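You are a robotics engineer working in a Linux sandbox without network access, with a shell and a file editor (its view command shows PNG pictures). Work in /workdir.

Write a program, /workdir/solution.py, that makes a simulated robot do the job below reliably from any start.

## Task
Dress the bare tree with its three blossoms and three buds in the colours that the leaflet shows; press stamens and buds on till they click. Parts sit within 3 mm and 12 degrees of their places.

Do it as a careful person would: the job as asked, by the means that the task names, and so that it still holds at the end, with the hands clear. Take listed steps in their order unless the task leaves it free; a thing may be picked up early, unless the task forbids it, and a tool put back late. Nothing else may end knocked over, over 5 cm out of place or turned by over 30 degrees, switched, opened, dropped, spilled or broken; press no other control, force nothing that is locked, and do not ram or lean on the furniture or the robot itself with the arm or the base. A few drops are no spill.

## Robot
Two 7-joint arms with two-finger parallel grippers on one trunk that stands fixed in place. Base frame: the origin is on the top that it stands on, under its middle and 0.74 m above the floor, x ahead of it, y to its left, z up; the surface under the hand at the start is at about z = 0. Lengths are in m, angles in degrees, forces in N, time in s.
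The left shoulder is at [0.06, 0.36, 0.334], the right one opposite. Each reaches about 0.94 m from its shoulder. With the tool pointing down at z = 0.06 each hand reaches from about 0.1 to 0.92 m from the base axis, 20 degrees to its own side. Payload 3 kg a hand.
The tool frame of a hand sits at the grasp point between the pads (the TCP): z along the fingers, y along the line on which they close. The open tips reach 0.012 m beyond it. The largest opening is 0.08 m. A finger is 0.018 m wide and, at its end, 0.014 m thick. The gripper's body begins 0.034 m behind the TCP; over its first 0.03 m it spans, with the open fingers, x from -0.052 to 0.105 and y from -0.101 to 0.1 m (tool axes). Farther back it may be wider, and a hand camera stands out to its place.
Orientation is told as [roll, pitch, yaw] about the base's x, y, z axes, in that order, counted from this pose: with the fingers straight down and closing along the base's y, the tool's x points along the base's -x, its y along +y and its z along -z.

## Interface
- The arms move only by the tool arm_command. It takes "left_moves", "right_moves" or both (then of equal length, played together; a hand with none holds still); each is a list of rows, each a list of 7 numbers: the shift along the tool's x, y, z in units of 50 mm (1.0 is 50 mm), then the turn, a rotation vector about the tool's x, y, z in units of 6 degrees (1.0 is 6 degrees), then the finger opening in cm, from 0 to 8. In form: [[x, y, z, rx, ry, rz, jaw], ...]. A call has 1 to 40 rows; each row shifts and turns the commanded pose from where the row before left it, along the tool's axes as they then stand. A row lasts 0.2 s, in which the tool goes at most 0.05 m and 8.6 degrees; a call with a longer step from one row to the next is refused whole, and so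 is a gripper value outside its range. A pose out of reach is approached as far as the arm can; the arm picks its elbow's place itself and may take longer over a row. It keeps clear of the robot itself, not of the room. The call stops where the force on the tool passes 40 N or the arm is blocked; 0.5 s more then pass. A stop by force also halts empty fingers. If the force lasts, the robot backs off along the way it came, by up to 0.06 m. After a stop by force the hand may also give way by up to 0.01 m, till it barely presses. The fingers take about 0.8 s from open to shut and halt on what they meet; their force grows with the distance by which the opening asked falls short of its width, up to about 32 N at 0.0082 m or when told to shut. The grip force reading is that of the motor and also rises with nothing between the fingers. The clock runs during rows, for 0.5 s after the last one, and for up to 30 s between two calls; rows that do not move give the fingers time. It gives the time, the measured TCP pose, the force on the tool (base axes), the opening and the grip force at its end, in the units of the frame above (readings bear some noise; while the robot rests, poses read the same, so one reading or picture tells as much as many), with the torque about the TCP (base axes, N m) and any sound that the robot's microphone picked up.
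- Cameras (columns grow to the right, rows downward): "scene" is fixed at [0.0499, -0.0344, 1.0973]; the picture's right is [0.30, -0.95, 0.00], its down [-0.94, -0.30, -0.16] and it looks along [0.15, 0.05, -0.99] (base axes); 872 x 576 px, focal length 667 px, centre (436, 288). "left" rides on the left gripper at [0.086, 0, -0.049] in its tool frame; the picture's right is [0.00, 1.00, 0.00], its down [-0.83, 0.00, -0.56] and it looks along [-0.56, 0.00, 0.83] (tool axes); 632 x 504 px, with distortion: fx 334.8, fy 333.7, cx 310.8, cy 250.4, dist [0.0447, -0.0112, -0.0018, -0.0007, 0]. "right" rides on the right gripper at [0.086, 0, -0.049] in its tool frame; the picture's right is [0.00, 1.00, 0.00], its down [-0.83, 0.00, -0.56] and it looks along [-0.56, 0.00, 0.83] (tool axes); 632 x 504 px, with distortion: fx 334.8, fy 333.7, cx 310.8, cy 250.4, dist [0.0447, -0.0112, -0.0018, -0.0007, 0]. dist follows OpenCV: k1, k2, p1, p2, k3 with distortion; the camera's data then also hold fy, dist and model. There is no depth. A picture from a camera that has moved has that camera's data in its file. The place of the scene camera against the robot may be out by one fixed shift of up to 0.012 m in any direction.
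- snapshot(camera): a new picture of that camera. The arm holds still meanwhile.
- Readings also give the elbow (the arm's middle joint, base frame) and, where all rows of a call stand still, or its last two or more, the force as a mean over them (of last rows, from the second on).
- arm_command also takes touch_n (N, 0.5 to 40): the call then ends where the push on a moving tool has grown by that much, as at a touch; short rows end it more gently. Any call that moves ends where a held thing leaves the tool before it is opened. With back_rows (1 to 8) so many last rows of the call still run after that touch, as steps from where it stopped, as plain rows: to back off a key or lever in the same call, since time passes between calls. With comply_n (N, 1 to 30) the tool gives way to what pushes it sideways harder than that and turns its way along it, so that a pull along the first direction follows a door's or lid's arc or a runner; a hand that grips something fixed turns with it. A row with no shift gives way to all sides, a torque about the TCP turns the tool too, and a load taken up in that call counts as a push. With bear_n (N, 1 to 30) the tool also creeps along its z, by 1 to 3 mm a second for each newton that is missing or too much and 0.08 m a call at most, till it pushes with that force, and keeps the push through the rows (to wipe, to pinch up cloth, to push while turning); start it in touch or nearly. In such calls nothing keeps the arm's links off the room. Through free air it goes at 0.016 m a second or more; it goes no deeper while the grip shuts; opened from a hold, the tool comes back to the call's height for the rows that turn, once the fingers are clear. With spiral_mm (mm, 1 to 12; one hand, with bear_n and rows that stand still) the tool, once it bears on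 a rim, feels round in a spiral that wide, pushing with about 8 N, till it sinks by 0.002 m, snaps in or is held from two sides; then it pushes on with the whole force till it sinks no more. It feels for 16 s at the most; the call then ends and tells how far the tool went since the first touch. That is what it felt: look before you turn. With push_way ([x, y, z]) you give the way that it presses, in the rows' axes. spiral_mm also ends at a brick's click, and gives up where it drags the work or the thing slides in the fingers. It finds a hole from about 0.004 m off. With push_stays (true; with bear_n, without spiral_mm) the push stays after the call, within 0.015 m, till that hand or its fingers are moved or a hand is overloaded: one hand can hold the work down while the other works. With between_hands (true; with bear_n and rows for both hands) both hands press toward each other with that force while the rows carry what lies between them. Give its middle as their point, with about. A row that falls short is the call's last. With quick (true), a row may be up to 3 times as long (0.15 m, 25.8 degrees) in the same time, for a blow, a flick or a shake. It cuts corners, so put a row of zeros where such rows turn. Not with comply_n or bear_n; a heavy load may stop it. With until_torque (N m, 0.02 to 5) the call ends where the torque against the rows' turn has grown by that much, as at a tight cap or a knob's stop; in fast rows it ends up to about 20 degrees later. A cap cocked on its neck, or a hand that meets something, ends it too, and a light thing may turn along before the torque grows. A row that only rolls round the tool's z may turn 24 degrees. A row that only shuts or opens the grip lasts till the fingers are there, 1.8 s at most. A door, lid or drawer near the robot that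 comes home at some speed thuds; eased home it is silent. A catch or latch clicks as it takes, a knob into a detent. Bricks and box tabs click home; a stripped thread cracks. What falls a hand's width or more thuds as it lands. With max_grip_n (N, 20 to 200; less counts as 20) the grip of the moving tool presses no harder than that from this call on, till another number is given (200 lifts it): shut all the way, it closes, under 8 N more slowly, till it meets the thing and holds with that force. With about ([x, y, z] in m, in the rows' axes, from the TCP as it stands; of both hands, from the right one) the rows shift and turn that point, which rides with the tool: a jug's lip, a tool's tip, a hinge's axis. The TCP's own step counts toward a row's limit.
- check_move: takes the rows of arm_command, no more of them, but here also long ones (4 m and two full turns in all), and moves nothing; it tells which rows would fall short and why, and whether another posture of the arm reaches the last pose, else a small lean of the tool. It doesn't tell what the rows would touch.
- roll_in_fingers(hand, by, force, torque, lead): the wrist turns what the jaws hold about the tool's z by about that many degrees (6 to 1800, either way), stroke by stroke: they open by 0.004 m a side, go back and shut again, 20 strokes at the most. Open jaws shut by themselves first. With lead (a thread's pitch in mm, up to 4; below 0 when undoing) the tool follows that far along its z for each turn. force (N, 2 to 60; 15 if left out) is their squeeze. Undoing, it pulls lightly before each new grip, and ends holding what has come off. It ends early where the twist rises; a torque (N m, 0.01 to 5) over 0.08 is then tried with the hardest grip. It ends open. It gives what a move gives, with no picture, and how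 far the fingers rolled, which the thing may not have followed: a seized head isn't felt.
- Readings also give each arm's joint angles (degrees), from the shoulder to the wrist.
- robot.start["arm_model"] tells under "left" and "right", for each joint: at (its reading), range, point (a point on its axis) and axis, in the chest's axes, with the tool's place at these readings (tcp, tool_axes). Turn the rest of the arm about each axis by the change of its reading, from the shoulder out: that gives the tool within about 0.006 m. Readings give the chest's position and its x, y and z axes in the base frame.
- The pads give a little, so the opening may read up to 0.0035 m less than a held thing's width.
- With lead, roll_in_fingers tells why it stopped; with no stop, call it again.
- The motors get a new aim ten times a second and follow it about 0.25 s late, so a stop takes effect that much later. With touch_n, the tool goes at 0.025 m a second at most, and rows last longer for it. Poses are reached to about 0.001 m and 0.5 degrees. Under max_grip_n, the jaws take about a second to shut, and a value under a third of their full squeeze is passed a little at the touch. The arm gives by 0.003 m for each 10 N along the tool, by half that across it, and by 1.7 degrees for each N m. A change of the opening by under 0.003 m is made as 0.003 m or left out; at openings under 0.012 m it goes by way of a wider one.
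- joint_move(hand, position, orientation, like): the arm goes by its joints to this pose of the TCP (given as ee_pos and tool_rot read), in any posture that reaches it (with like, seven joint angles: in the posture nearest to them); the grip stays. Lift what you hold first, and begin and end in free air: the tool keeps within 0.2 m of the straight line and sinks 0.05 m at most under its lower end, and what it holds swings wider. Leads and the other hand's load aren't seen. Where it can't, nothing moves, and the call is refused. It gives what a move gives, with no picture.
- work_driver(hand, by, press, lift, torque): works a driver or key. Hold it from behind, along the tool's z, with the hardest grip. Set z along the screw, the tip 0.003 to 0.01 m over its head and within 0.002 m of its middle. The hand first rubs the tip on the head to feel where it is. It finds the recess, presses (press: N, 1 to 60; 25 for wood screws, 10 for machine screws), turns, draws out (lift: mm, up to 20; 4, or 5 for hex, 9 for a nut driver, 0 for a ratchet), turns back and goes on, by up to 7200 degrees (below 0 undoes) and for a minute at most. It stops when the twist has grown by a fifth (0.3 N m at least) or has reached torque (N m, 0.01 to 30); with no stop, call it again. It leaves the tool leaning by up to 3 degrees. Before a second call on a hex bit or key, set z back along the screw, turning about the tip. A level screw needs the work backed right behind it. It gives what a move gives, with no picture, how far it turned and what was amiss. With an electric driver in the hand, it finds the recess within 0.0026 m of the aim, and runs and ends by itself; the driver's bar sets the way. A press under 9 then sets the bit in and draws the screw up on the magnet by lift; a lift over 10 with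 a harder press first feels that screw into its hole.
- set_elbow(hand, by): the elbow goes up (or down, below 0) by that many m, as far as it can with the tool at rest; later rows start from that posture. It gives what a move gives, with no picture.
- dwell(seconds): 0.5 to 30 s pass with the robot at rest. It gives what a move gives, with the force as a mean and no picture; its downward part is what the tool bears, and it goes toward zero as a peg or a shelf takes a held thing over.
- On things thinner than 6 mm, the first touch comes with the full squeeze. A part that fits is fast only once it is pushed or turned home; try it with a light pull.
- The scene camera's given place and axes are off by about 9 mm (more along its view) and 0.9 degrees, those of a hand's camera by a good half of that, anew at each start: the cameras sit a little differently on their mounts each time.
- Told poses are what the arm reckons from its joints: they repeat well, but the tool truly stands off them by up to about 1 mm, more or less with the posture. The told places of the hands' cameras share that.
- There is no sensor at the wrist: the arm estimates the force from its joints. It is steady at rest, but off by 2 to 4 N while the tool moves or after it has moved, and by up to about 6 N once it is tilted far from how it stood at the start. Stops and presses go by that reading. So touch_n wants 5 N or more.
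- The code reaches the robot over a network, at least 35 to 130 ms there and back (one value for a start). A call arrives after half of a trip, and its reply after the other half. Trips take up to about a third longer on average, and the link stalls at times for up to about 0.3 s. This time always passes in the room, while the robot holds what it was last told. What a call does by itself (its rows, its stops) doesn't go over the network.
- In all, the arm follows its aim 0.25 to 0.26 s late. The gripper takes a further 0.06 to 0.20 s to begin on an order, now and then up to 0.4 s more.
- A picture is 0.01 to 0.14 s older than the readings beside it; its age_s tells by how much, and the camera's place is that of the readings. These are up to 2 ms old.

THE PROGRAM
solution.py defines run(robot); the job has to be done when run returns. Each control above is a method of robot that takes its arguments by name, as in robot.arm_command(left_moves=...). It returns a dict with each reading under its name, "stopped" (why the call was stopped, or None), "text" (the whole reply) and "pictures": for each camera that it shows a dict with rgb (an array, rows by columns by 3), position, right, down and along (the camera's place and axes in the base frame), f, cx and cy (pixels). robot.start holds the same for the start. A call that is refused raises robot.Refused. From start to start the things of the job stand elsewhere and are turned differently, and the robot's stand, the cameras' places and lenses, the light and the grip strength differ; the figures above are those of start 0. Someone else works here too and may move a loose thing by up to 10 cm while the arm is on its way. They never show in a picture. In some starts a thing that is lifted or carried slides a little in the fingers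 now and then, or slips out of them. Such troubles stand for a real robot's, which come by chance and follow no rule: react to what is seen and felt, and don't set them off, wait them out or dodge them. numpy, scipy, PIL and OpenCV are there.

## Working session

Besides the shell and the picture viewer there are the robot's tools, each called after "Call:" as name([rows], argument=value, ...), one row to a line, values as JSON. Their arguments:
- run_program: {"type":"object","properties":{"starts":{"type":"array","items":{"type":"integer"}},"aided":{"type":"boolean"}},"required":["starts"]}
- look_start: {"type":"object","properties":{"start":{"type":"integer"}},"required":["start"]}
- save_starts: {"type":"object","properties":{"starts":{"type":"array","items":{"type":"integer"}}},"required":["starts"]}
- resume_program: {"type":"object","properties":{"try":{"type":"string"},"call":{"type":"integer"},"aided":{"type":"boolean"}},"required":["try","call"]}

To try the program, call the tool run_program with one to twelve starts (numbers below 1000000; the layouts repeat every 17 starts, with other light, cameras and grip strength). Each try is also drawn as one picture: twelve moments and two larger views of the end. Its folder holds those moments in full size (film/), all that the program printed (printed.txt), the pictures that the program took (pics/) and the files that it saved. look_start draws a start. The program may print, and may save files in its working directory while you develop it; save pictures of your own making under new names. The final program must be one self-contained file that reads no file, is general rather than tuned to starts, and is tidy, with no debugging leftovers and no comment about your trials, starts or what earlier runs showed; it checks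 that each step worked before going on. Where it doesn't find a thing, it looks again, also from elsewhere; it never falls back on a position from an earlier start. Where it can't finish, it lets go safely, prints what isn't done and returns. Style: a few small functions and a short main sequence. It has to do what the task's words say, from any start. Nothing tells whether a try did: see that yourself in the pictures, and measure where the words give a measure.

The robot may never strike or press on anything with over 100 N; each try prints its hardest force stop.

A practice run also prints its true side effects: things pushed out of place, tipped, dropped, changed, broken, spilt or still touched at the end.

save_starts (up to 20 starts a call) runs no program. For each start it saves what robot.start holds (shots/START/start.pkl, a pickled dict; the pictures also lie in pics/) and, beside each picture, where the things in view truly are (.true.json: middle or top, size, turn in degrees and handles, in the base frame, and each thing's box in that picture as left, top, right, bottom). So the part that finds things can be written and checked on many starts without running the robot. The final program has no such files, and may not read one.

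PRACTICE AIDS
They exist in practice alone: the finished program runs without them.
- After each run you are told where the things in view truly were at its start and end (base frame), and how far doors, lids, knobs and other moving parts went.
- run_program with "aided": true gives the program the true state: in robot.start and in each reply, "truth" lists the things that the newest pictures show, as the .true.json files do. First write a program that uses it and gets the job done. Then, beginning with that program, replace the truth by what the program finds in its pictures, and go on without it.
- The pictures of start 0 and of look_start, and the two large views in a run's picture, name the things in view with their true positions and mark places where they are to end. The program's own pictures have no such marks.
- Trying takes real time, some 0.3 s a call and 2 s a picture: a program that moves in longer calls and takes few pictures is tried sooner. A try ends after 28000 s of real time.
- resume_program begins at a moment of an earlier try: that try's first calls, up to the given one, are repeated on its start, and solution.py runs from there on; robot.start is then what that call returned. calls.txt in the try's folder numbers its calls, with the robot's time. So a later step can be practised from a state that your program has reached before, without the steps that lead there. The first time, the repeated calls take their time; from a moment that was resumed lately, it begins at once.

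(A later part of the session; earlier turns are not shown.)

```bash
cd /workdir && cat src/e_world.py src/f_look.py
```

```text
# ---------------------------------------------------------------- room to move

def spheres(radius, *values):
    places = table(*values)
    return np.c_[places, np.full(len(places), radius)]


HAND = np.concatenate([
    spheres(0.010, [-0.016, 0, 0.016], span(0.092, 0.0115), [-0.044]),
    spheres(0.032, [0], span(0.072, 0.024), [-0.075]),
    spheres(0.006, [-0.046], span(0.039, 0.013), [-0.051, -0.066, -0.084]),
    spheres(0.018, [0.096], [-0.008, 0.008], [-0.057, -0.07]),
    spheres(0.018, [0.05, 0.072], [0], [-0.078]),
    spheres(0.052, [0], [0], [-0.125, -0.165, -0.205, -0.25, -0.3])])
FINGER = np.concatenate([
    spheres(0.0005, span(0.0085, 0.0085), [0.0005, 0.007, 0.0135], [0.0115, 0.003, -0.006]),
    spheres(0.002, span(0.009, 0.009), [0.004, 0.013, 0.024], [-0.015, -0.026])])

FOREARM = np.array([(0, 0, 0.056), (0, 0.04, 0.054), (0, 0.082, 0.052), (0.06, 0.09, 0.04), (0.12, 0.085, 0.04),
                    (0.18, 0.05, 0.048), (0.23, 0, 0.06), (0.3, 0, 0.062), (0.37, 0, 0.062)])


def hand_spheres(jaw, load=None):
    """Spheres (x, y, z, radius) in the tool's frame that stand for the hand and what it holds."""
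    finger = FINGER + [0, jaw / 2, 0, 0]
    carried = load.pose.outer(load.kind.body[::4]) if load else np.zeros((0, 3))
    return np.concatenate([HAND, finger, finger * [1, -1, 1, 1], np.c_[carried, np.full(len(carried), 0.0005)]])


@dataclass
class Solid:
    """A box of these half sizes, widened in its x and y by a radius; gaps from it count `ease` times."""
    pose: Pose
    half: tuple
    radius: float = 0.0
    ease: float = 1.0

    def distance(self, points):
        out = np.maximum(abs(self.pose.inner(points)) - self.half, 0)
        return np.hypot(np.maximum(np.hypot(out[..., 0], out[..., 1]) - self.radius, 0), out[..., 2])


def rod(start, end, radius):
    start, end = np.asarray(start), np.asarray(end)
    return Solid(Pose((start + end) / 2, frame_along(unit(end - start))), (0, 0, length(end - start) / 2), radius)


def block(pose, low, high):
    return Solid(pose @ Pose(np.add(low, high) / 2, np.eye(3)), np.subtract(high, low) / 2)


def part_solid(part, margin=0.002):
    kind = part.kind
    if part.sure:
        return rod(part.pose.at([0, 0, -margin]), part.pose.at([0, 0, kind.height + margin]), kind.radius + margin)
    return rod(part.middle - 0.014 * UP, part.middle + 0.014 * UP, max(kind.radius, kind.height / 2) + 0.005)


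def gaps(solids, places, radii):
    """For each row of spheres, the least distance from the solids; 0.03 stands for plenty."""
    middles = places.mean(1)
    reach = (length(places - middles[:, None]) + radii).max(1) + 0.03
    least = np.full(len(places), 0.03)
    for solid in solids:
        near = np.flatnonzero(solid.distance(middles) < reach)
        if len(near):
            least[near] = np.minimum(least[near], solid.ease * (solid.distance(places[near]) - radii).min(1))
    return least


def hand_gaps(solids, tools, hand):
    return gaps(solids, tools.outer(hand[:, :3]), hand[:, 3])


def link_gaps(solids, arm, joints):
    """The same for the forearm and the elbow at these joint angles."""
    points, axes, _ = arm.chain.forward(joints)
    along, aside = arm.chain.sense * axes[:, None, 4], arm.chain.sense * axes[:, None, 5]
    places = points[:, None, 5] - FOREARM[:, :1] * along + FOREARM[:, 1:2] * aside
    return gaps(solids, np.concatenate([places, points[:, None, 3]], 1), np.r_[FOREARM[:, 2], 0.115])


SEATS = np.array([(-0.022, 0.092, 0.067), (-0.036, 0.004, 0.081), (-0.030, -0.084, 0.061),
                  (0.044, 0.058, 0.097), (0.040, -0.034, 0.109), (0.040, -0.108, 0.089)])
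PEGS = [(0.0024, 0.026)] * 3 + [(0.0033, 0.009)] * 3
ORIGIN = Pose(np.zeros(3), np.eye(3))


class World:
    """What is known of the table: loose parts, jobs done, and the poses of pot, board and leaflet."""

    def __init__(self, arms):
        self.arms, self.loose, self.done, self.upset = arms, [], [], False
        self.pot = self.board = self.panel = self.focus = None
        self.seats, self.marks, self.surveys = SEATS, [], 0
        self.chance = np.random.default_rng(0)

    def floor(self):
        board = [block(self.board, -BOARD_HALF - 0.02 * UP, BOARD_HALF)] if self.board else []
        return [block(ORIGIN, [-2, -2, -1], [2, 2, 0])] + board

    def level(self, places, margin=0.0):
        """The height of the gravel, the board or the table at these places."""
        tops = ((self.pot, GRAVEL_HALF), (self.board, BOARD_HALF))
        return np.max([pose.p[2] * (abs(pose.inner(places)) < half + margin)[..., :2].all(-1) for pose, half in tops], 0)

    def leaflet(self):
        return block(self.panel @ Pose(np.zeros(3), PAGE), [-0.09, -0.088, -0.2], [0.245, 0.34, 0.002])

    def tree(self):
        solids = [block(self.pot, [-0.065, -0.128, -0.05], [0.065, 0.128, -0.002])]
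        for seat, (radius, height) in zip(self.pot.outer(SEATS), PEGS):
            solids += [rod(self.pot.at([0, 0, 0.015]), seat - 0.022 * UP, 0.014),
                       rod(seat - 0.03 * UP, seat - 0.004 * UP, 0.032)]
        return solids

    def dressing(self, but=None):
        """The pegs and what is on them."""
        solids = [rod(seat, seat + (height + 0.003) * UP, radius + 0.004)
                  for k, (seat, (radius, height)) in enumerate(zip(self.pot.outer(SEATS), PEGS)) if k != but]
        return solids + [part_solid(self.seated(job)) for job in self.done if job.peg != but]

    def seated(self, job, pot=None):
        """The job's part as it is to sit."""
        place = (pot or self.pot).at(self.seats[job.peg] + job.kind.rise * UP)
        return Part(job.kind, job.colour, Pose(place, np.eye(3)), True)

    def robot(self, arm):
        """The post between the arms, and the zones that the robot keeps this arm out of while the other is parked."""
        zones = []
        for other in self.arms:
            foot = other.chain.shoulder * [1, 1, 0]
            zones += [rod(foot, foot + 0.1 * UP, 0.1), rod(foot, foot + 0.42 * UP, 0.093),
                      block(Pose(foot, np.eye(3)), [-0.16, -0.1, 0], [0.03, 0.1, 0.1])]
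            if other is not arm:
                points = other.chain.forward(other.parked_joints)[0][0]
                zones += [rod(points[1], points[3], 0.11), rod(points[3], points[5], 0.13),
                          rod(foot + 0.2 * UP, foot + 0.42 * UP, 0.125),
                          block(other.parking, [-0.12, -0.12, -0.3], [0.13, 0.12, 0.03])]
        post = [rod([0, 0, 0], [0, 0, 0.14], 0.075), rod([0, 0, 0], [-0.05, 0, 1.0], 0.04)]
        return post + [replace(zone, ease=3) for zone in zones]

    def obstacles(self, arm, but=None):
        """All but the floor; `but` is a loose part or the number of a peg to leave out."""
        solids = self.robot(arm) + [part_solid(part) for part in self.loose if part is not but]
        solids += self.tree() + self.dressing(but) if self.pot else [block(ORIGIN, [0.1, -1, 0], [1, 1, 0.2])]
        solids.append(self.leaflet() if self.panel else block(ORIGIN, [0.54, -1, 0], [1, 1, 0.27]))
        back, side = self.board.p[:2] + [0.37, -0.65] if self.board else (0.68, -0.56)
        return solids + [block(ORIGIN, [back, -2, 0], [2, 2, 2]), block(ORIGIN, [-2, -2, 0], [2, side, 2]),
                         block(ORIGIN, [-2, -2, 0], [-0.1, 2, 0.35])]

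    def rest(self, picture, pixel):
        """Where a loose part seen at this pixel would lie, or None where none can be seen."""
        place = picture.on_level(pixel, self.pot.p[2] + 0.009)[0]
        for _ in range(2):
            place = picture.on_level(pixel, self.level(place) + 0.009)[0]
        off = place - self.board.p
        ray = np.linspace(place + 0.004 * UP, picture.camera.p, 80)
        dressed = [part_solid(self.seated(job), 0.008) for job in self.done]
        hidden = any(solid.distance(ray).min() == 0 for solid in [self.leaflet(), *dressed])
        return place if place[0] > -0.1 and off[0] < 0.39 and -0.68 < off[1] < 0.6 and not hidden else None


def reachable(world, arm, legs, jaw, load=None, but=None):
    """For options that each pass through the poses of `legs`, a list of stacks.

    Gives the least gap to the obstacles, below naught for an option that will not do, and the
    joint angles at the first pose.
    """
    obstacles, floor, hand = world.obstacles(arm, but), world.floor(), hand_spheres(jaw, load)
    room, joints = np.full(len(legs[0].p), 0.03), np.zeros((len(legs[0].p), 7))
    for tools in legs[::-1]:
        alive = np.flatnonzero(room > 0)
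        grounded = hand_gaps(floor, tools[alive], hand_spheres(jaw)) < 0.0005
        room[alive] = np.minimum(room[alive], np.where(grounded, -1, hand_gaps(obstacles, tools[alive], hand)))
    alive, angles = np.flatnonzero(room > 0), None
    for k, tools in enumerate(legs if len(alive) else []):
        angles, reached = arm.chain.solve(tools[alive], angles)
        relaxed = (abs(angles[:, 2]) < 45) & (abs(angles[:, 4]) < 105) & (abs(angles[:, 6] - arm.chain.middle[6]) < 151.5)
        room[alive] = np.minimum(room[alive], np.where(reached & relaxed, link_gaps(obstacles + floor, arm, angles), -1))
        joints[alive] = angles if k == 0 else joints[alive]
    for dead_end in arm.dead_ends:
        room[abs(joints - dead_end).max(1) < 12] = -1
    return room, joints


def waypoints(world, arm, ends, margin):
    """Free poses above and about the two ends of a way, with their joints; the finer the margin, the more."""
    poses = [Pose(np.array([x, y * arm.side, 0.42]), attitude(0)) for x, y in ((0.42, 0.4), (0.45, 0.1))]
    for end, height in itertools.product(ends, (0.12, 0.18, 0.25, 0.33, 0.42)):
        out = (end.p - arm.chain.shoulder) * [1, 1, 0]
        place = end.p * [1, 1, 0] + unit(out) * max(0.34 - length(out), 0) + height * UP
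        poses += [Pose(place, R) for R in (end.R, turn_onto(end.axis, -UP) @ end.R) if height > end.p[2] - 0.02]
        for *shift, lean in world.chance.uniform([-1, -1, 0, 0], [1, 1, 2, 1], (round(0.05 / margin), 4)):
            poses.append(Pose(end.p + 0.3 * height * np.array(shift), turn(unit(world.chance.normal(size=3)), 20 * lean) @ end.R))
    room, joints = reachable(world, arm, [stack(poses)], max(arm.jaw, arm.width), arm.load)
    return stack(poses)[room > margin], joints[room > margin]


def passable(arm, solids, start, end, margin):
    """Whether the joints can go straight from one posture to another.

    The arm keeps the margin from all things, except near an end that is closer to them. The
    hand neither strays nor sags, and does not swing what it holds far round.
    """
    path = np.linspace(start, end, 8 + int(abs(end - start).sum() / 4))
    tools, hand = arm.chain.forward(path)[2], hand_spheres(max(arm.jaw, arm.width), arm.load)
    stray = length(tools.p - np.linspace(tools.p[0], tools.p[-1], len(path))).max()
    lowest = (tools.outer(hand[:, :3])[..., 2] - hand[:, 3]).min(1)
    swing = angle(tools.R[:, None, 2], tools.R[[0, -1], 2]).min(1).max()
    if stray > 0.17 or 1.1 * lowest.min() < lowest[[0, -1]].min() - 0.005 or (arm.load and swing > 45):
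        return False
    room = np.minimum(hand_gaps(solids, tools, hand), link_gaps(solids, arm, path))
    near_end = [room[k] - 0.002 + 0.1 * length(tools.p - tools.p[k]) for k in (0, -1)]
    return (room >= np.minimum(np.min(near_end, 0), margin)).all()


def next_step(costs, clear, here):
    """The first step of the cheapest chain of clear steps from this node to the last one, or None."""
    while True:
        route, onward = [here], dijkstra(costs, indices=len(costs) - 1, return_predecessors=True)[1]
        while onward[route[-1]] >= 0:
            route.append(onward[route[-1]])
        blocked = next((step for step in zip(route, route[1:]) if not clear(*step)), None)
        if not blocked:
            return route[1] if route[1:] else None
        costs[blocked] = costs[blocked[::-1]] = np.inf


def travel(world, arm, goal, joints):
    """Take the hand to a pose by the shortest way through waypoints that touches nothing."""
    solids = world.obstacles(arm) + world.floor()
    for margin in (0.012, 0.006, 0.002):
        poses, angles = waypoints(world, arm, [arm.pose, goal], margin)
        poses, angles = [*poses, arm.pose, goal], np.vstack([angles, arm.joints, joints])
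        clear = functools.cache(lambda a, b: passable(arm, solids, angles[a], angles[b], margin))
        here, costs, refusals = len(angles) - 2, length(angles[:, None] - angles) + 10, 0
        while refusals < 2 and (step := next_step(costs, clear, here)) is not None:
            if arm.swing(poses[step], angles[step]):
                here = step
            else:
                long, refusals = costs[here] > 0.6 * costs[here, step], refusals + 1
                costs[here, long] = costs[long, here] = np.inf
        if here == len(angles) - 1:
            return
    arm.dead_ends.append(joints)
    raise Trouble(f'the {arm.name} arm finds no free way')


# ---------------------------------------------------------------- looking

SURVEY = (((0.40, 0.34), 0, 34), ((0.2, 0.41), 5, 50), ((0.36, 0.10), 0, 34), ((0.13, 0.17), -25, 56))
SHIFTS = ((0, 0), (0.06, -0.08), (0.03, 0.08), (0.08, 0))
GRAVEL_VIEWS = (((0, 0), -65, 0), ((0, 0), 0, 0), ((0, 0), 65, 0), ((0.04, -0.07), 0, 25), ((0.04, 0.07), 0, 25),
                ((-0.02, 0), 0, -18))


def visit(world, arm, pose):
    """Go to a pose if it is free and in reach; tells whether the hand is there."""
    room, joints = reachable(world, arm, [stack([pose])], arm.jaw, arm.load)
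    if room[0] > 0:
        go(world, arm, pose, joints[0])
    return room[0] > 0


def park(world, arm):
    if not arm.arrived(arm.parking):
        travel(world, arm, arm.parking, arm.parked_joints[0])


def go(world, arm, goal, joints):
    """Park the other arm, so that this one has the table to itself, and travel."""
    for other in world.arms:
        if other is not arm:
            park(world, other)
    travel(world, arm, goal, joints)


def survey(world):
    """Pictures of the whole table from high above, each with the arm that took it; the views differ each time."""
    shift, shots = SHIFTS[world.surveys % len(SHIFTS)], []
    world.surveys += 1
    for arm in world.arms:
        for (x, y), yaw, pitch in SURVEY:
            target = np.array([x + shift[0], y * arm.side + shift[1], 0])
            if visit(world, arm, aimed_at(target, 0.41, attitude(yaw * arm.side, pitch))):
                shots.append((arm, arm.snap()))
    return shots


def developed(shots, only=None):
    return [arm.develop(shot) for arm, shot in shots if only in (None, arm)]


def balance(world, shots, places):
    for arm in world.arms:
        arm.gains = arm.gains * grey_balance(developed(shots, arm), places)


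def find_tree(world, shots):
    """Find pot and board, and set the cameras' colours by them."""
    pot = find_pot(developed(shots))
    if not pot:
        raise Trouble('the tree is not to be seen')
    balance(world, shots, pot.outer(table(span(0.045, 0.005), span(0.11, 0.005), [0])))
    board = find_board(developed(shots), pot)[0]
    balance(world, shots, board.outer(table(span(0.13, 0.01), np.add.outer([-0.26, 0.26], span(0.09, 0.01)).ravel(), [0])))
    world.pot, world.board = pot, board


def peg_bodies(peg):
    radius, height = PEGS[peg]
    return [turned_body([(radius, 0.002), (radius, height - 0.001), (radius - 0.0008, height)]),
            turned_body([(0.0039, -0.011), (0.0082, 0)])]


def study_tree(world, arm):
    """Calibrate this arm's camera on the gravel, and measure the pot and the pegs with it."""
    facing, pictures = heading(world.pot.p - arm.chain.shoulder) / 2, []
    for (x, y), yaw, pitch in GRAVEL_VIEWS:
        if visit(world, arm, Pose(world.pot.p + [x, y, 0.175], attitude(yaw + facing * (pitch <= 0), pitch))):
            pictures.append(arm.look())
    arm.mount, level = calibrate(pictures, world.pot)
    world.pot, support = fit_pot(pictures, Pose(np.r_[world.pot.p[:2], level], world.pot.R))
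    fits = [fit_outline(pictures, peg_bodies(peg), greenness, 0.15, world.pot.moved(np.r_[seat, 0, 0, 0]),
                        [0.003] * 3 + [0] * 3, (5, 3, 2, 1.5)) for peg, seat in enumerate(SEATS)]
    if support < 0.3 or min(support for _, support in fits) < 0.15:
        raise Trouble('the pegs are not where the pot says')
    world.seats = world.pot.inner(np.array([pose.p for pose, _ in fits]))
    world.marks = [landmarks(picture, world.pot) for picture in pictures]
    return pictures


def viewpoints(world, arm, target):
    """Free poses from which this hand's camera sees the target, with their joints and how poor they are."""
    yaw, pitch, distance = table(range(0, 360, 20), (5, 20, 35, 50, 65), (0.17, 0.23, 0.32)).T
    tools = aimed_at(target, distance, attitude(yaw, pitch))
    room, joints = reachable(world, arm, [tools], 0.08)
    sight = np.linspace(target + 0.015 * UP, tools.at(CAMERA_AT), 24, axis=1)
    free = gaps(world.tree() + world.dressing() + world.robot(arm) + [world.leaflet()], sight, 0.0)
    good = (room > 0.012) & (free > 0.002)
    return tools[good], joints[good], (1000 * distance + 5000 * (0.03 - free) + abs(pitch - 35))[good]


def look_twice(world, target):
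    """Two pictures of a place from different sides, by the hand on its side of the table if it can."""
    for arm in sorted(world.arms, key=lambda arm: length(arm.chain.shoulder - target)):
        tools, joints, poor = viewpoints(world, arm, target)
        rays = tools.R @ CAMERA_LOOKS
        apart = angle(rays[:, None], rays)
        if (apart > 25).any():
            cost = (poor + 0.5 * length(joints - arm.joints))[:, None] + poor + 0.5 * length(joints[:, None] - joints)
            cost = cost + 10 * np.maximum(40 - apart, 0) + world.chance.uniform(0, 30, cost.shape)
            pictures = []
            for k in np.unravel_index(np.argmin(np.where(apart > 25, cost, np.inf)), cost.shape):
                go(world, arm, tools[k], joints[k])
                pictures.append(arm.look())
            return pictures
    raise Trouble('no hand can look there')


def read_leaflet(world):
    """The parts as they are to sit on the tree, each with its peg, in the leaflet's order."""
    for arm in sorted(world.arms, key=lambda arm: length(arm.pose.p - world.panel.p)):
        if visit(world, arm, aimed_at(world.panel.p, 0.24, attitude(heading(world.panel.R[:, 0])))):
            picture = arm.look()
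            panel, support = fit_panel([picture], world.panel)
            if support > 0.6:
                world.panel = panel
                return (printed_rings(picture, panel, LARGE) + printed_rings(picture, panel, SMALL)
                        + [Job(peg, STAMEN, 'yellow') for peg in (0, 1, 2)] + [Job(peg, BUD, 'pink') for peg in (3, 4, 5)])
    raise Trouble('the leaflet cannot be read')


def printed_rings(picture, panel, kind):
    """Which colour of ring of this size the leaflet's view from above shows on each blossom's peg."""
    page, redness = panel @ Pose(np.zeros(3), PAGE), []
    for seat in SEATS[:3]:
        middle = page @ Pose(PANEL_SCALE * seat * [1, 1, 0], np.eye(3))
        petals = picture.sample(circle(middle, PANEL_SCALE * (kind.radius - 0.0055))[None])
        redness.append(-np.median(blueness(petals)))
    return [Job(peg, kind, ('white', 'pink', 'red')[rank]) for peg, rank in enumerate(np.argsort(np.argsort(redness)))]


def gather(parts):
    """One part for each cluster of sightings: a measured one, else of the sort that most of them name."""
    found = []
    while parts:
        near = [part for part in parts if length(part.middle - parts[0].middle) < 0.022 - 0.008 * part.sure]
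        found.append(max(near, key=lambda part: (part.sure, sum(str(part) == str(other) for other in near))))
        parts = [part for part in parts if part not in near]
    return found


def list_loose(world, pictures):
    world.loose = gather([part for picture in pictures for part in sightings(picture, world.rest)])


def settled(world, part):
    """A part that seems to stand, lie or stand on its head on a level top is set exactly on it."""
    kind, quarters = part.kind, round(part.tilt / 90)
    axis, height = (unit(part.pose.axis * [1, 1, 0]), kind.radius) if quarters == 1 else ((1 - quarters) * UP, kind.height / 2)
    levels = world.level(circle(Pose(part.middle, np.eye(3)), kind.profile[0][0]))
    if angle(axis, part.pose.axis) > 15 or np.ptp(levels) > 0 or abs(part.middle[2] - height - levels[0]) > 0.003:
        return part
    return replace(part, pose=standing(kind, np.r_[part.middle[:2], levels[0] + height], axis))


def inspect(world, part):
    """Look closely at where a part should lie, and put down what lies about there instead."""
    world.loose.remove(part)
    world.loose.append(replace(part, sure=False))
    pictures = look_twice(world, part.middle)
    first, second = (sightings(picture, world.rest) for picture in pictures)
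    pairs = [(a, b) for a, b in itertools.product(first, second) if a.kind.family == b.kind.family
             and max(length(a.middle - part.middle), length(b.middle - part.middle)) < 0.07]
    measured = [settled(world, found) for pair in pairs if (found := measure(pictures, pair))]
    world.loose = gather(measured + world.loose[:-1] + first + second)
```

```bash
cd /workdir && cat src/g_grip.py
```

```text
# ---------------------------------------------------------------- taking parts and putting them down

PITCHES = np.array([-28, -14, 0, 13, 26, 39, 52])
STEEP_PITCHES = np.r_[PITCHES, 65, 78]


@dataclass
class Grip:
    """A way to take a part, and how often that part will have to be put down before it goes on its peg."""
    arm: Arm
    tool: Pose
    joints: np.ndarray
    jaw: float
    widths: tuple
    load: Part
    regrips: int
    cost: float


def approach(tools):
    """Where the hand waits before it goes down to these poses."""
    return tools.shifted(0.05 * unit(UP - tools.axis))


def sunk(world, tools, hand):
    """How far the hand's lowest point would lie under the table, the board or the gravel."""
    places = tools.outer(hand[:, :3])
    return np.max(world.level(places, 0.003) + hand[:, 3] - places[..., 2], -1)


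def release_pitches(kind):
    return STEEP_PITCHES if kind.family == 'ring' else PITCHES


def tilts(kind, axis):
    """The tilt of a held part with this axis in the tool's frame, for each pitch at which it may be let go."""
    return angle(np.einsum('kij,...j->...ki', attitude(0, release_pitches(kind)), axis), UP)


def grip_height(part):
    """Where along its axis the pads are to meet the part."""
    if part.kind.family == 'ring' and part.tilt > 135:
        return part.kind.height - 0.005
    return part.kind.hold if part.tilt < 15 else part.kind.side_hold


def attitudes(world, neat, scatter):
    """Yaw, pitch, roll and slide along the pads for the grips to try, on a grid or scattered about it."""
    pitches, slides = (PITCHES, [0]) if neat else (np.r_[-41, STEEP_PITCHES], span(0.012, 0.004))
    options = table(range(0, 360, 10), pitches, span(16, 8), slides)
    return (options + scatter * world.chance.uniform(-1, 1, options.shape) * [5, 7, 4, 0.002]).T


def grips(world, arm, part, can_finish, neat, limit):
    """This arm's ways to take the part, as far as they may cost less than the limit.

    A neat grip goes squarely across the part; any other serves only to get it out of a tight place.
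    """
    kind, lying = part.kind, part.kind.family != 'ring' and 45 < part.tilt < 135
    yaw, pitch, roll, slide = attitudes(world, neat, not neat or limit > 300)
    yaw += heading(part.pose.axis)
    R = attitude(yaw, pitch, roll)
    skew = abs(angle(R[..., 1], part.pose.axis) - 90)
    axes = unit(part.pose.axis @ R * np.where(skew[:, None] < 55, [1, 0, 1], 1))
    lean, any_way = tilts(kind, axes).min(-1), lying and not neat
    height = kind.height / 2 if any_way else grip_height(part)
    widths = 2 * kind.radius, np.hypot(2 * kind.profile[0][0], kind.height) if any_way else 2 * kind.radius
    jaw, contact = widths[1] + (0.014 if neat else 0.008), part.pose.at(height * UP)
    final = can_finish & neat & (part.tilt < 5) & (pitch == 0) & (roll == 0)
    regrips = np.where(final, 0, 1 + ((lean > kind.steady) | any_way))
    cost = (100 * regrips + 60 * (not neat) + 0.3 * abs(pitch) + 2 * abs(roll) + 3000 * abs(slide) + np.minimum(skew, 90 - skew)
            + 0.5 * np.minimum(lean, 60) + 50 * length(contact - arm.chain.shoulder) + world.chance.uniform(0, 8, len(R)))
    overhang = np.where(skew < 20, 0.008, (skew > 70) * (abs(pitch) < 20) * (kind.profile[-1][0] - 0.002))
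    on_pads = abs(slide) < 0.005 + lying * overhang
    chosen = np.flatnonzero(((skew < 25) | any_way) & on_pads & (cost < limit))
    tools = Pose(contact + slide[:, None] * attitude(yaw)[..., 0], R)[chosen]
    lift = sunk(world, tools, np.vstack([hand_spheres(jaw), hand_spheres(widths[0])])) + 0.0015
    tools = tools.shifted(np.maximum(lift, 0)[:, None] * UP)
    bite = bite_of(tools, part, contact)
    chosen, tools, bite = chosen[bite > 0], tools[bite > 0], bite[bite > 0]
    room, joints = reachable(world, arm, [approach(tools), tools], jaw, but=part)
    cost = cost[chosen] + 10000 * np.maximum(0.012 - room, 0) + 40000 * np.maximum(0.005 - bite, 0)
    for k in np.flatnonzero(room > 0):
        axis, tool = axes[chosen[k]], tools[k]
        held = Pose(tool.inner(contact) * [1, 0, 1] - height * axis, frame_along(axis))
        yield Grip(arm, tool, joints[k], jaw, widths, replace(part, pose=held), regrips[chosen[k]], cost[k])


def bite_of(tools, part, contact):
    """How far the fingertips reach below the two places where the pads will meet the part."""
    closing = tools.R[..., 1]
    slip = np.multiply.outer(closing @ part.pose.axis, part.pose.axis)
    tips = tools.outer([[-0.009, 0, TIP], [0.009, 0, TIP]])[..., 2].min(-1)
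    return contact[2] - tips - part.kind.radius * abs(slip[:, 2])


def best_grip(world, part, finishers, limits=(60, 190, *range(300, 900, 30))):
    """The best way to take the part, or None; the search goes on till it is under a rising limit of cost.

    `finishers` are the arms that reach the part's peg.
    """
    best = None
    for limit in limits:
        for arm, neat in itertools.product(world.arms, (True, False)):
            for grip in grips(world, arm, part, arm in finishers, neat, limit):
                best = grip if not best or grip.cost < best.cost else best
        if best and best.cost < limit:
            break
    return best


def still_there(arm, part):
    """Look from just above; a ring whose hub faces away gets the benefit of the doubt."""
    picture = arm.look()
    if part.kind.family == 'ring' and angle(picture.camera.p - part.middle, part.pose.axis) > 50:
        return True
    pose, support = fit_part([picture], part.kind, Pose(part.middle, np.eye(3)), [part.pose], [0.002, 0.002, 0, 5, 5, 5])
    shift = replace(part, pose=pose).middle - part.middle
    return support > 0.3 and length(shift) < 0.005


def take(world, part, grip):
    """Grip the part and lift it."""
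    arm, above = grip.arm, approach(grip.tool)
    arm.set_jaw(grip.jaw)
    go(world, arm, above, grip.joints)
    part.sure = False
    if not still_there(arm, part):
        raise Trouble(f'the {part} has moved')
    arm.glide(grip.tool, 0.005, touch_n=8)
    reached = length(arm.pose.p - grip.tool.p) < 0.003
    if reached:
        arm.set_jaw(0)
    if not reached or not grip.widths[0] - 0.0055 < arm.width < grip.widths[1] + 0.003:
        arm.set_jaw(grip.jaw)
        arm.glide(above)
        raise Trouble(f'the fingers missed the {part}')
    world.loose.remove(part)
    world.focus = part.middle
    arm.load = replace(grip.load, pose=grip.load.pose.shifted(grip.tool.R.T @ (grip.tool.p - arm.pose.p) * [1, 0, 1]))
    if not arm.glide(above) or not arm.holding:
        raise Trouble(f'the {part} did not come up')


def free_spots(world, arm):
    """Level places on the board and the table with room around them, and how much of it."""
    places = table(span(0.2, 0.04) + 0.4, span(0.44, 0.04) + world.pot.p[1], [0])
    levels = world.level(places[:, None] + 0.04 * table([-1, 1], [-1, 1], [0]))
    places[:, 2] = levels[:, 0]
    room = np.min([solid.distance(places) for solid in world.obstacles(arm)], 0)
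    good = (np.ptp(levels, axis=1) == 0) & (room > 0.055)
    return places[good], room[good]


def landing(load, tool, level):
    """The part as it will rest once the fingers have opened at this pose."""
    part, kind = replace(load, pose=tool @ load.pose), load.kind
    if part.tilt <= kind.steady or kind.family == 'ring':
        return replace(part, pose=level_pose(*part.pose.p[:2], level))
    return replace(part, pose=standing(kind, np.r_[part.middle[:2], level + kind.radius], unit(part.pose.axis * [1, 1, 0])))


def ways_down(world, arm):
    """Poses at which the hand can let go of its load, best first, with their joints and the level under them."""
    kind, (spots, space) = arm.load.kind, free_spots(world, arm)
    lean, pitches = tilts(kind, arm.load.pose.axis), release_pitches(kind)
    stands = lean.min() <= kind.steady or kind.family == 'ring'
    pitch = pitches[np.argmin(abs(lean - (0 if stands else 90)) + 0.05 * abs(pitches))]
    spot, yaw = table(range(len(spots)), range(0, 360, 30)).T
    spots, space = spots[spot.astype(int)], space[spot.astype(int)]
    tools = Pose(spots, attitude(yaw, pitch))
    lift = sunk(world, tools, hand_spheres(arm.width, arm.load)) + 0.001
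    tools = tools.shifted(lift[:, None] * UP)
    room, joints = reachable(world, arm, [approach(tools), tools], arm.width + 0.012, arm.load)
    cost = (200 * length(spots - arm.pose.p) + 0.1 * length(joints - arm.joints) + 3000 * (0.03 - room)
            + 600 * np.maximum(0.11 - space, 0) + 600 * np.maximum(length(spots - arm.chain.shoulder) - 0.7, 0)
            + world.chance.uniform(0, 10, len(yaw)))
    good = (room > 0.004) & (lift < np.min(lift, where=room > 0.004, initial=1) + 0.001)
    return [(tools[k], joints[k], spots[k, 2]) for k in np.argsort(cost) if good[k]]


def best_way_down(world, arm, finishers):
    """The way down after which the part is best placed for the next grip."""
    tried = []
    for tool, joints, level in ways_down(world, arm):
        part = landing(arm.load, tool, level)
        alike = [other for *_, other in tried if length(other.middle - part.middle) < 0.07
                 and angle(other.pose.axis, part.pose.axis) < 40]
        if not alike:
            wanted = 50 if part.tilt < 45 else 165
            grip = best_grip(world, part, finishers, [wanted + 30])
            tried.append((grip.cost if grip else np.inf, tool, joints, part))
            if tried[-1][0] < wanted or len(tried) > 24:
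                break
    if not tried:
        raise Trouble('there is no room to put a part down')
    return min(tried, key=lambda way: way[0])[1:]


def let_go(arm, away):
    arm.load = None
    arm.set_jaw(arm.width + 0.012)
    arm.glide(away)


def put_down(world, arm, finishers):
    """Put the held part on a free spot, upright if the grip allows it."""
    tool, joints, part = best_way_down(world, arm, finishers)
    go(world, arm, approach(tool), joints)
    arm.glide(tool.shifted(0.006 * UP), 0.005, touch_n=6)
    if not arm.holding or arm.pose.p[2] > tool.p[2] + 0.012:
        arm.glide(approach(tool))
        raise Trouble(f'the {part} did not get down to its spot')
    arm.glide(tool.shifted(-0.0015 * UP), 0.0015, touch_n=5)
    let_go(arm, approach(tool))
    world.loose.append(replace(part, sure=False))
    world.focus = part.middle


def note_losses(world):
    """What a hand has lost is taken to lie somewhere under it."""
    for arm in world.arms:
        if arm.load and not arm.holding:
            world.focus = np.r_[arm.pose.p[:2], world.level(arm.pose.p) + 0.009]
            world.loose.append(replace(arm.load, pose=standing(arm.load.kind, world.focus), sure=False))
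            arm.load = None
```

```bash
cd /workdir && cat src/h_mount.py src/main.py; cat src/dev.py
```

```text
# ---------------------------------------------------------------- putting parts on the tree

def stroke(job):
    """How far a part travels from the tip of its peg to its place."""
    return PEGS[job.peg][1] - job.kind.rise


def headroom(job):
    """How far over its place a part's threading ends; under a small ring the blossom leaves the fingers no room."""
    return 0.006 if job.kind is SMALL else 0.002


def ways_to_peg(world, arm, job):
    """Free poses over the job's peg from which this hand can go straight down, best first, with their joints."""
    yaws = np.arange(0, 360, 10)
    home = world.seated(job).pose.at((job.kind.hold + headroom(job) - 0.002) * UP)
    tools = Pose(np.tile(home, (len(yaws), 1)), attitude(yaws))
    above = tools.shifted((stroke(job) + 0.03) * UP)
    room, joints = reachable(world, arm, [above, tools], 2 * job.kind.radius + 0.012, but=job.peg)
    strain = np.maximum(25 - np.minimum(joints - arm.chain.low, arm.chain.high - joints), 0).sum(1)
    cost = 5000 * np.maximum(0.015 - room, 0) + strain + 0.1 * length(joints - arm.joints) + world.chance.uniform(0, 8, len(yaws))
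    return [(above[k], joints[k]) for k in np.argsort(cost) if room[k] > 0.001]


def in_fingers(arm, picture):
    """The held part's pose in the tool's frame, as the picture shows it."""
    tool, load = arm.pose, arm.load
    pose, support = fit_part([picture], load.kind, tool, [tool @ load.pose], [0.001, 0.001, 0.001, 1, 3, 0])
    held = tool.inverse @ pose
    if support < 0.25 or angle(held.axis, -UP) > 15:
        raise Trouble(f'the {load} has slipped in the fingers')
    return held


def aim_at_peg(world, arm, job):
    """The tool pose that sets the held part in its place, from one picture of both the part and the tree."""
    picture = arm.look()
    pot = track(picture, world.pot, world.marks)
    if length(pot.p - world.pot.p) > 0.006 or angle(pot.R[:, 0], world.pot.R[:, 0]) > 3:
        raise Upset('the tree has moved')
    held = in_fingers(arm, picture)
    arm.load = replace(arm.load, pose=held)
    R = frame_along(arm.aim.R @ held.axis).T @ arm.aim.R
    return Pose(world.seated(job, pot).pose.p - R @ held.p, R)


def thread(arm, job, home):
    """Bring the part down over its peg, feeling round for the peg if it lands on its tip."""
    goal = home.shifted(headroom(job) * UP)
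    if not arm.glide(home.shifted((stroke(job) + 0.004) * UP), 0.005, touch_n=6):
        raise Trouble(f'something is in the way of the {job}')
    arm.glide(goal, 0.0012, touch_n=5)
    if arm.pose.p[2] > goal.p[2] + 0.002 and arm.holding:
        arm.command([np.zeros(6)] * 3, goal, bear_n=8, spiral_mm=3)
        arm.aim = arm.pose
    if arm.pose.p[2] > goal.p[2] + 0.003 or not arm.holding:
        raise Trouble(f'the {job} does not find its way')


def press_home(arm, job, level, idle):
    """Press a stamen or a bud down, a little harder each time, till it clicks with the tool at about this level."""
    while not arm.clicked:
        goal = arm.aim.shifted(-0.0015 * UP)
        if arm.push - idle > 30 or arm.pose.p[2] < level - 0.005:
            raise Trouble(f'the {job} does not click')
        arm.glide(goal)
        if arm.state['stopped']:
            raise Trouble(f'pressing the {job} was cut short')
        arm.aim = goal
    arm.glide(Pose(np.r_[arm.aim.p[:2], arm.pose.p[2]], arm.aim.R))


def sits(world, job, picture):
    """Whether the picture shows the job's part in its place."""
    place = world.seated(job, track(picture, world.pot, world.marks)).pose
    pose, support = fit_part([picture], job.kind, place, [place], [0.001, 0.001, 0.001, 3, 3, 0])
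    return support > 0.3 and length(pose.p - place.p) < 0.003


def withdraw(arm, level):
    """Rise to this level, and leave the held part behind if it resists a light pull."""
    clear = Pose(np.r_[arm.aim.p[:2], level], arm.aim.R)
    arm.glide(Pose(np.r_[arm.aim.p[:2], arm.pose.p[2]], arm.aim.R))
    if not arm.glide(clear, 0.002, touch_n=6):
        let_go(arm, clear)


def press_with_fingertips(world, arm, job):
    """Press home a stamen or a bud that has come to stand loose on its peg."""
    start, idle = arm.aim, arm.push
    top = Pose(world.seated(job).pose.at((job.kind.height + TIP) * UP), start.R)
    arm.set_jaw(0)
    try:
        arm.glide(top.shifted(0.003 * UP), 0.002, touch_n=5)
        press_home(arm, job, top.p[2], idle)
    finally:
        arm.glide(start)


def mount(world, arm, job):
    """Put the part that this hand holds upright on its peg, and see that it sits there."""
    ways = ways_to_peg(world, arm, job)
    if not ways:
        raise Trouble(f'the {arm.name} arm does not get to peg {job.peg + 1}')
    go(world, arm, *ways[0])
    home, level, idle, arm.clicked = aim_at_peg(world, arm, job), arm.aim.p[2], arm.push, False
    try:
        thread(arm, job, home)
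        if job.kind.family != 'ring':
            press_home(arm, job, home.p[2], idle)
        let_go(arm, Pose(np.r_[arm.aim.p[:2], level], arm.aim.R))
    except Trouble:
        withdraw(arm, level)
        if arm.holding:
            raise
    if not sits(world, job, arm.look()) and not arm.clicked:
        raise Trouble(f'the {job} is not in its place')
    arm.load = None
    if job.kind.family != 'ring' and not arm.clicked:
        press_with_fingertips(world, arm, job)




import pickle, time
np.set_printoptions(suppress=True, precision=4, linewidth=200)
import builtins
_log=[]
def print(*a, **k):
    if not _log: _log.append(open('log.txt','w'))
    builtins.print(*a, file=_log[0], flush=True)
class Spy:
    def __init__(s, robot):
        s.r = robot; s.start = {**robot.start, 'arm_model': robot.start.get('arm_model') or pickle.load(open('/workdir/shots/%d/start.pkl' % (int(os.getcwd().split('start')[-1]) % 17), 'rb'))['arm_model']}; s.Refused = robot.Refused; s.D = []; s.n = 0; s.last = robot.start; s.tag=''; s.truth=robot.start.get('truth')
    def __getattr__(s, name):
        f = getattr(s.r, name)
        def call(**kw):
            try: o = f(**kw)
            except s.Refused as e:
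                s.n += 1; print(f'   [{s.n}] REFUSED', name, str(e)[:200], {k: np.round(v, 3).tolist() if k != 'hand' else v for k, v in kw.items() if 'moves' not in k}); raise
            s.n += 1
            if name == 'snapshot':
                h = kw['camera']; s.truth = o.get('truth')
                s.D.append(dict(n=s.n, h=h, pic=o['pictures'][h], truth=o.get('truth'), tag=s.tag, state={k: v for k, v in s.last.items() if k not in ('pictures', 'text', 'truth', 'arm_model')}))
            elif 't' in o:
                s.last = o
                h = kw.get('hand') or ('left' if 'left_moves' in kw else 'right')
                extra = ''
                if name == 'joint_move':
                    extra = f"err {np.linalg.norm(np.array(o[h+'_ee_pos'])-kw['position'])*1000:.1f} dq {np.abs(np.array(o[h+'_joint angles'])-kw['like']).max():.1f} J {np.round(o[h+'_joint angles']).astype(int).tolist()}"
                print(f"   [{s.n}] t={o['t']} {name[:5]} {h} {o[h+'_ee_pos']} {o[h+'_tool_rot']} F{o[h+'_ft_force']} w={o[h+'_width']} {extra} {(o['stopped'] or '')[:90]} {'HEARD '+str(o['heard']) if 'heard' in o else ''}")
            return o
        return call
    def save(s): pickle.dump(s.D, open('D.pkl', 'wb'))

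import os
RESUME = None
def _pose(p): return None if p is None else (p.p, p.R)
def _kind(n): return {k.name: k for k in (LARGE, SMALL, STAMEN, BUD)}[n]
def keep(robot, w, jobs):
    job = lambda j: (j.peg, j.kind.name, j.colour)
    d = dict(poses={k: _pose(getattr(w, k)) for k in ('pot', 'board', 'panel')}, seats=w.seats, marks=w.marks, jobs=[job(j) for j in jobs], done=[job(j) for j in w.done],
             loose=[(p.kind.name, p.colour, _pose(p.pose), p.sure) for p in w.loose], arms=[(a.mount, a.gains, _pose(a.aim), a.jaw) for a in w.arms])
    os.makedirs('world', exist_ok=True); pickle.dump(d, open(f'world/{robot.n}.pkl', 'wb')); print('KEPT', robot.n)
def restore(w, path=None):
    path = path or RESUME
    if not path: return None
    d = pickle.load(open(path, 'rb')); job = lambda j: Job(j[0], _kind(j[1]), j[2])
    for k, v in d['poses'].items(): setattr(w, k, Pose(*v))
    w.seats, w.marks, w.done = d['seats'], d['marks'], [job(j) for j in d['done']]
    w.loose = [Part(_kind(n), c, Pose(*p), s) for n, c, p, s in d['loose']]
    for a, (a.mount, a.gains, aim, a.jaw) in zip(w.arms, d['arms']): a.aim = Pose(*aim)
    return [job(j) for j in d['jobs']]


def _trace(name, show):
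    f = globals()[name]
    def g(*a, **k):
        r = f(*a, **k); t = show(r, *a)
        if t: print(t)
        return r
    globals()[name] = g
_mm = lambda v: np.round(np.asarray(v) * 1000, 1)
_last = {}
def _dev_setup():
    global print
    _trace('fit_part', lambda r, *a: _last.update(pose=r[0], support=round(float(r[1]), 2)))
    _trace('measure', lambda r, p, seen: f"measure {seen[0]} {_last.get('support')} " + (f'{r.middle} {r.pose.axis}' if r else 'None'))
    _trace('still_there', lambda r, arm, part: f"still there {part} {r} {_mm(_last['pose'].p - part.pose.p)} {_last['support']}")
    _trace('sits', lambda r, w, job, p: f"sits {job} {r} {_mm(_last['pose'].p - w.seated(job).pose.p)} {_last['support']}")
    _trace('in_fingers', lambda r, arm, p: f"in fingers {arm.load} was {_mm(arm.load.pose.p)} is {_mm(r.p)} {np.round(np.degrees(r.axis[:2]), 1)} {_last['support']}")
    _trace('track', lambda r, p, pot, m: f"track {_mm(r.p - pot.p)} {np.round(Rotation.from_matrix(pot.R.T @ r.R).as_rotvec(degrees=True), 2)}")
    _trace('find_board', lambda r, *a: f'board {r[0].p} {r[1]:.2f}')
    _trace('study_tree', lambda r, w, arm: f'tree {arm.name} {arm.mount} {w.pot.p}')
    _trace('list_loose', lambda r, w, p: 'LOOSE ' + ', '.join(f'{p} {p.middle[:2].round(2)}' for p in w.loose))
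    _trace('thread', lambda r, arm, job, home: f'threaded {_mm(arm.pose.p - home.p)}')
    take0, dress0, set_up0, run0 = take, dress, set_up, run
    def take1(world, part, grip):
        print('GRIP', part, part.pose.p, part.pose.axis, grip.arm.name, 'regrips', grip.regrips, 'cost', round(grip.cost)); return take0(world, part, grip)
    def set_up1(world):
        _last['jobs'] = restore(world) or set_up0(world); print('JOBS', [str(j) for j in _last['jobs']]); return _last['jobs']
    def dress1(world, job):
        robot = world.arms[0].robot; robot.tag = str(job); keep(robot, world, _last['jobs']); print('JOB', job)
        dress0(world, job); print('RESULT', job, job in world.done)
    def run1(robot):
        robot = Spy(robot)
        try: run0(robot)
        finally: robot.save()
    globals().update(take=take1, dress=dress1, set_up=set_up1, run=run1)cat: src/main.py: No such file or directory
```

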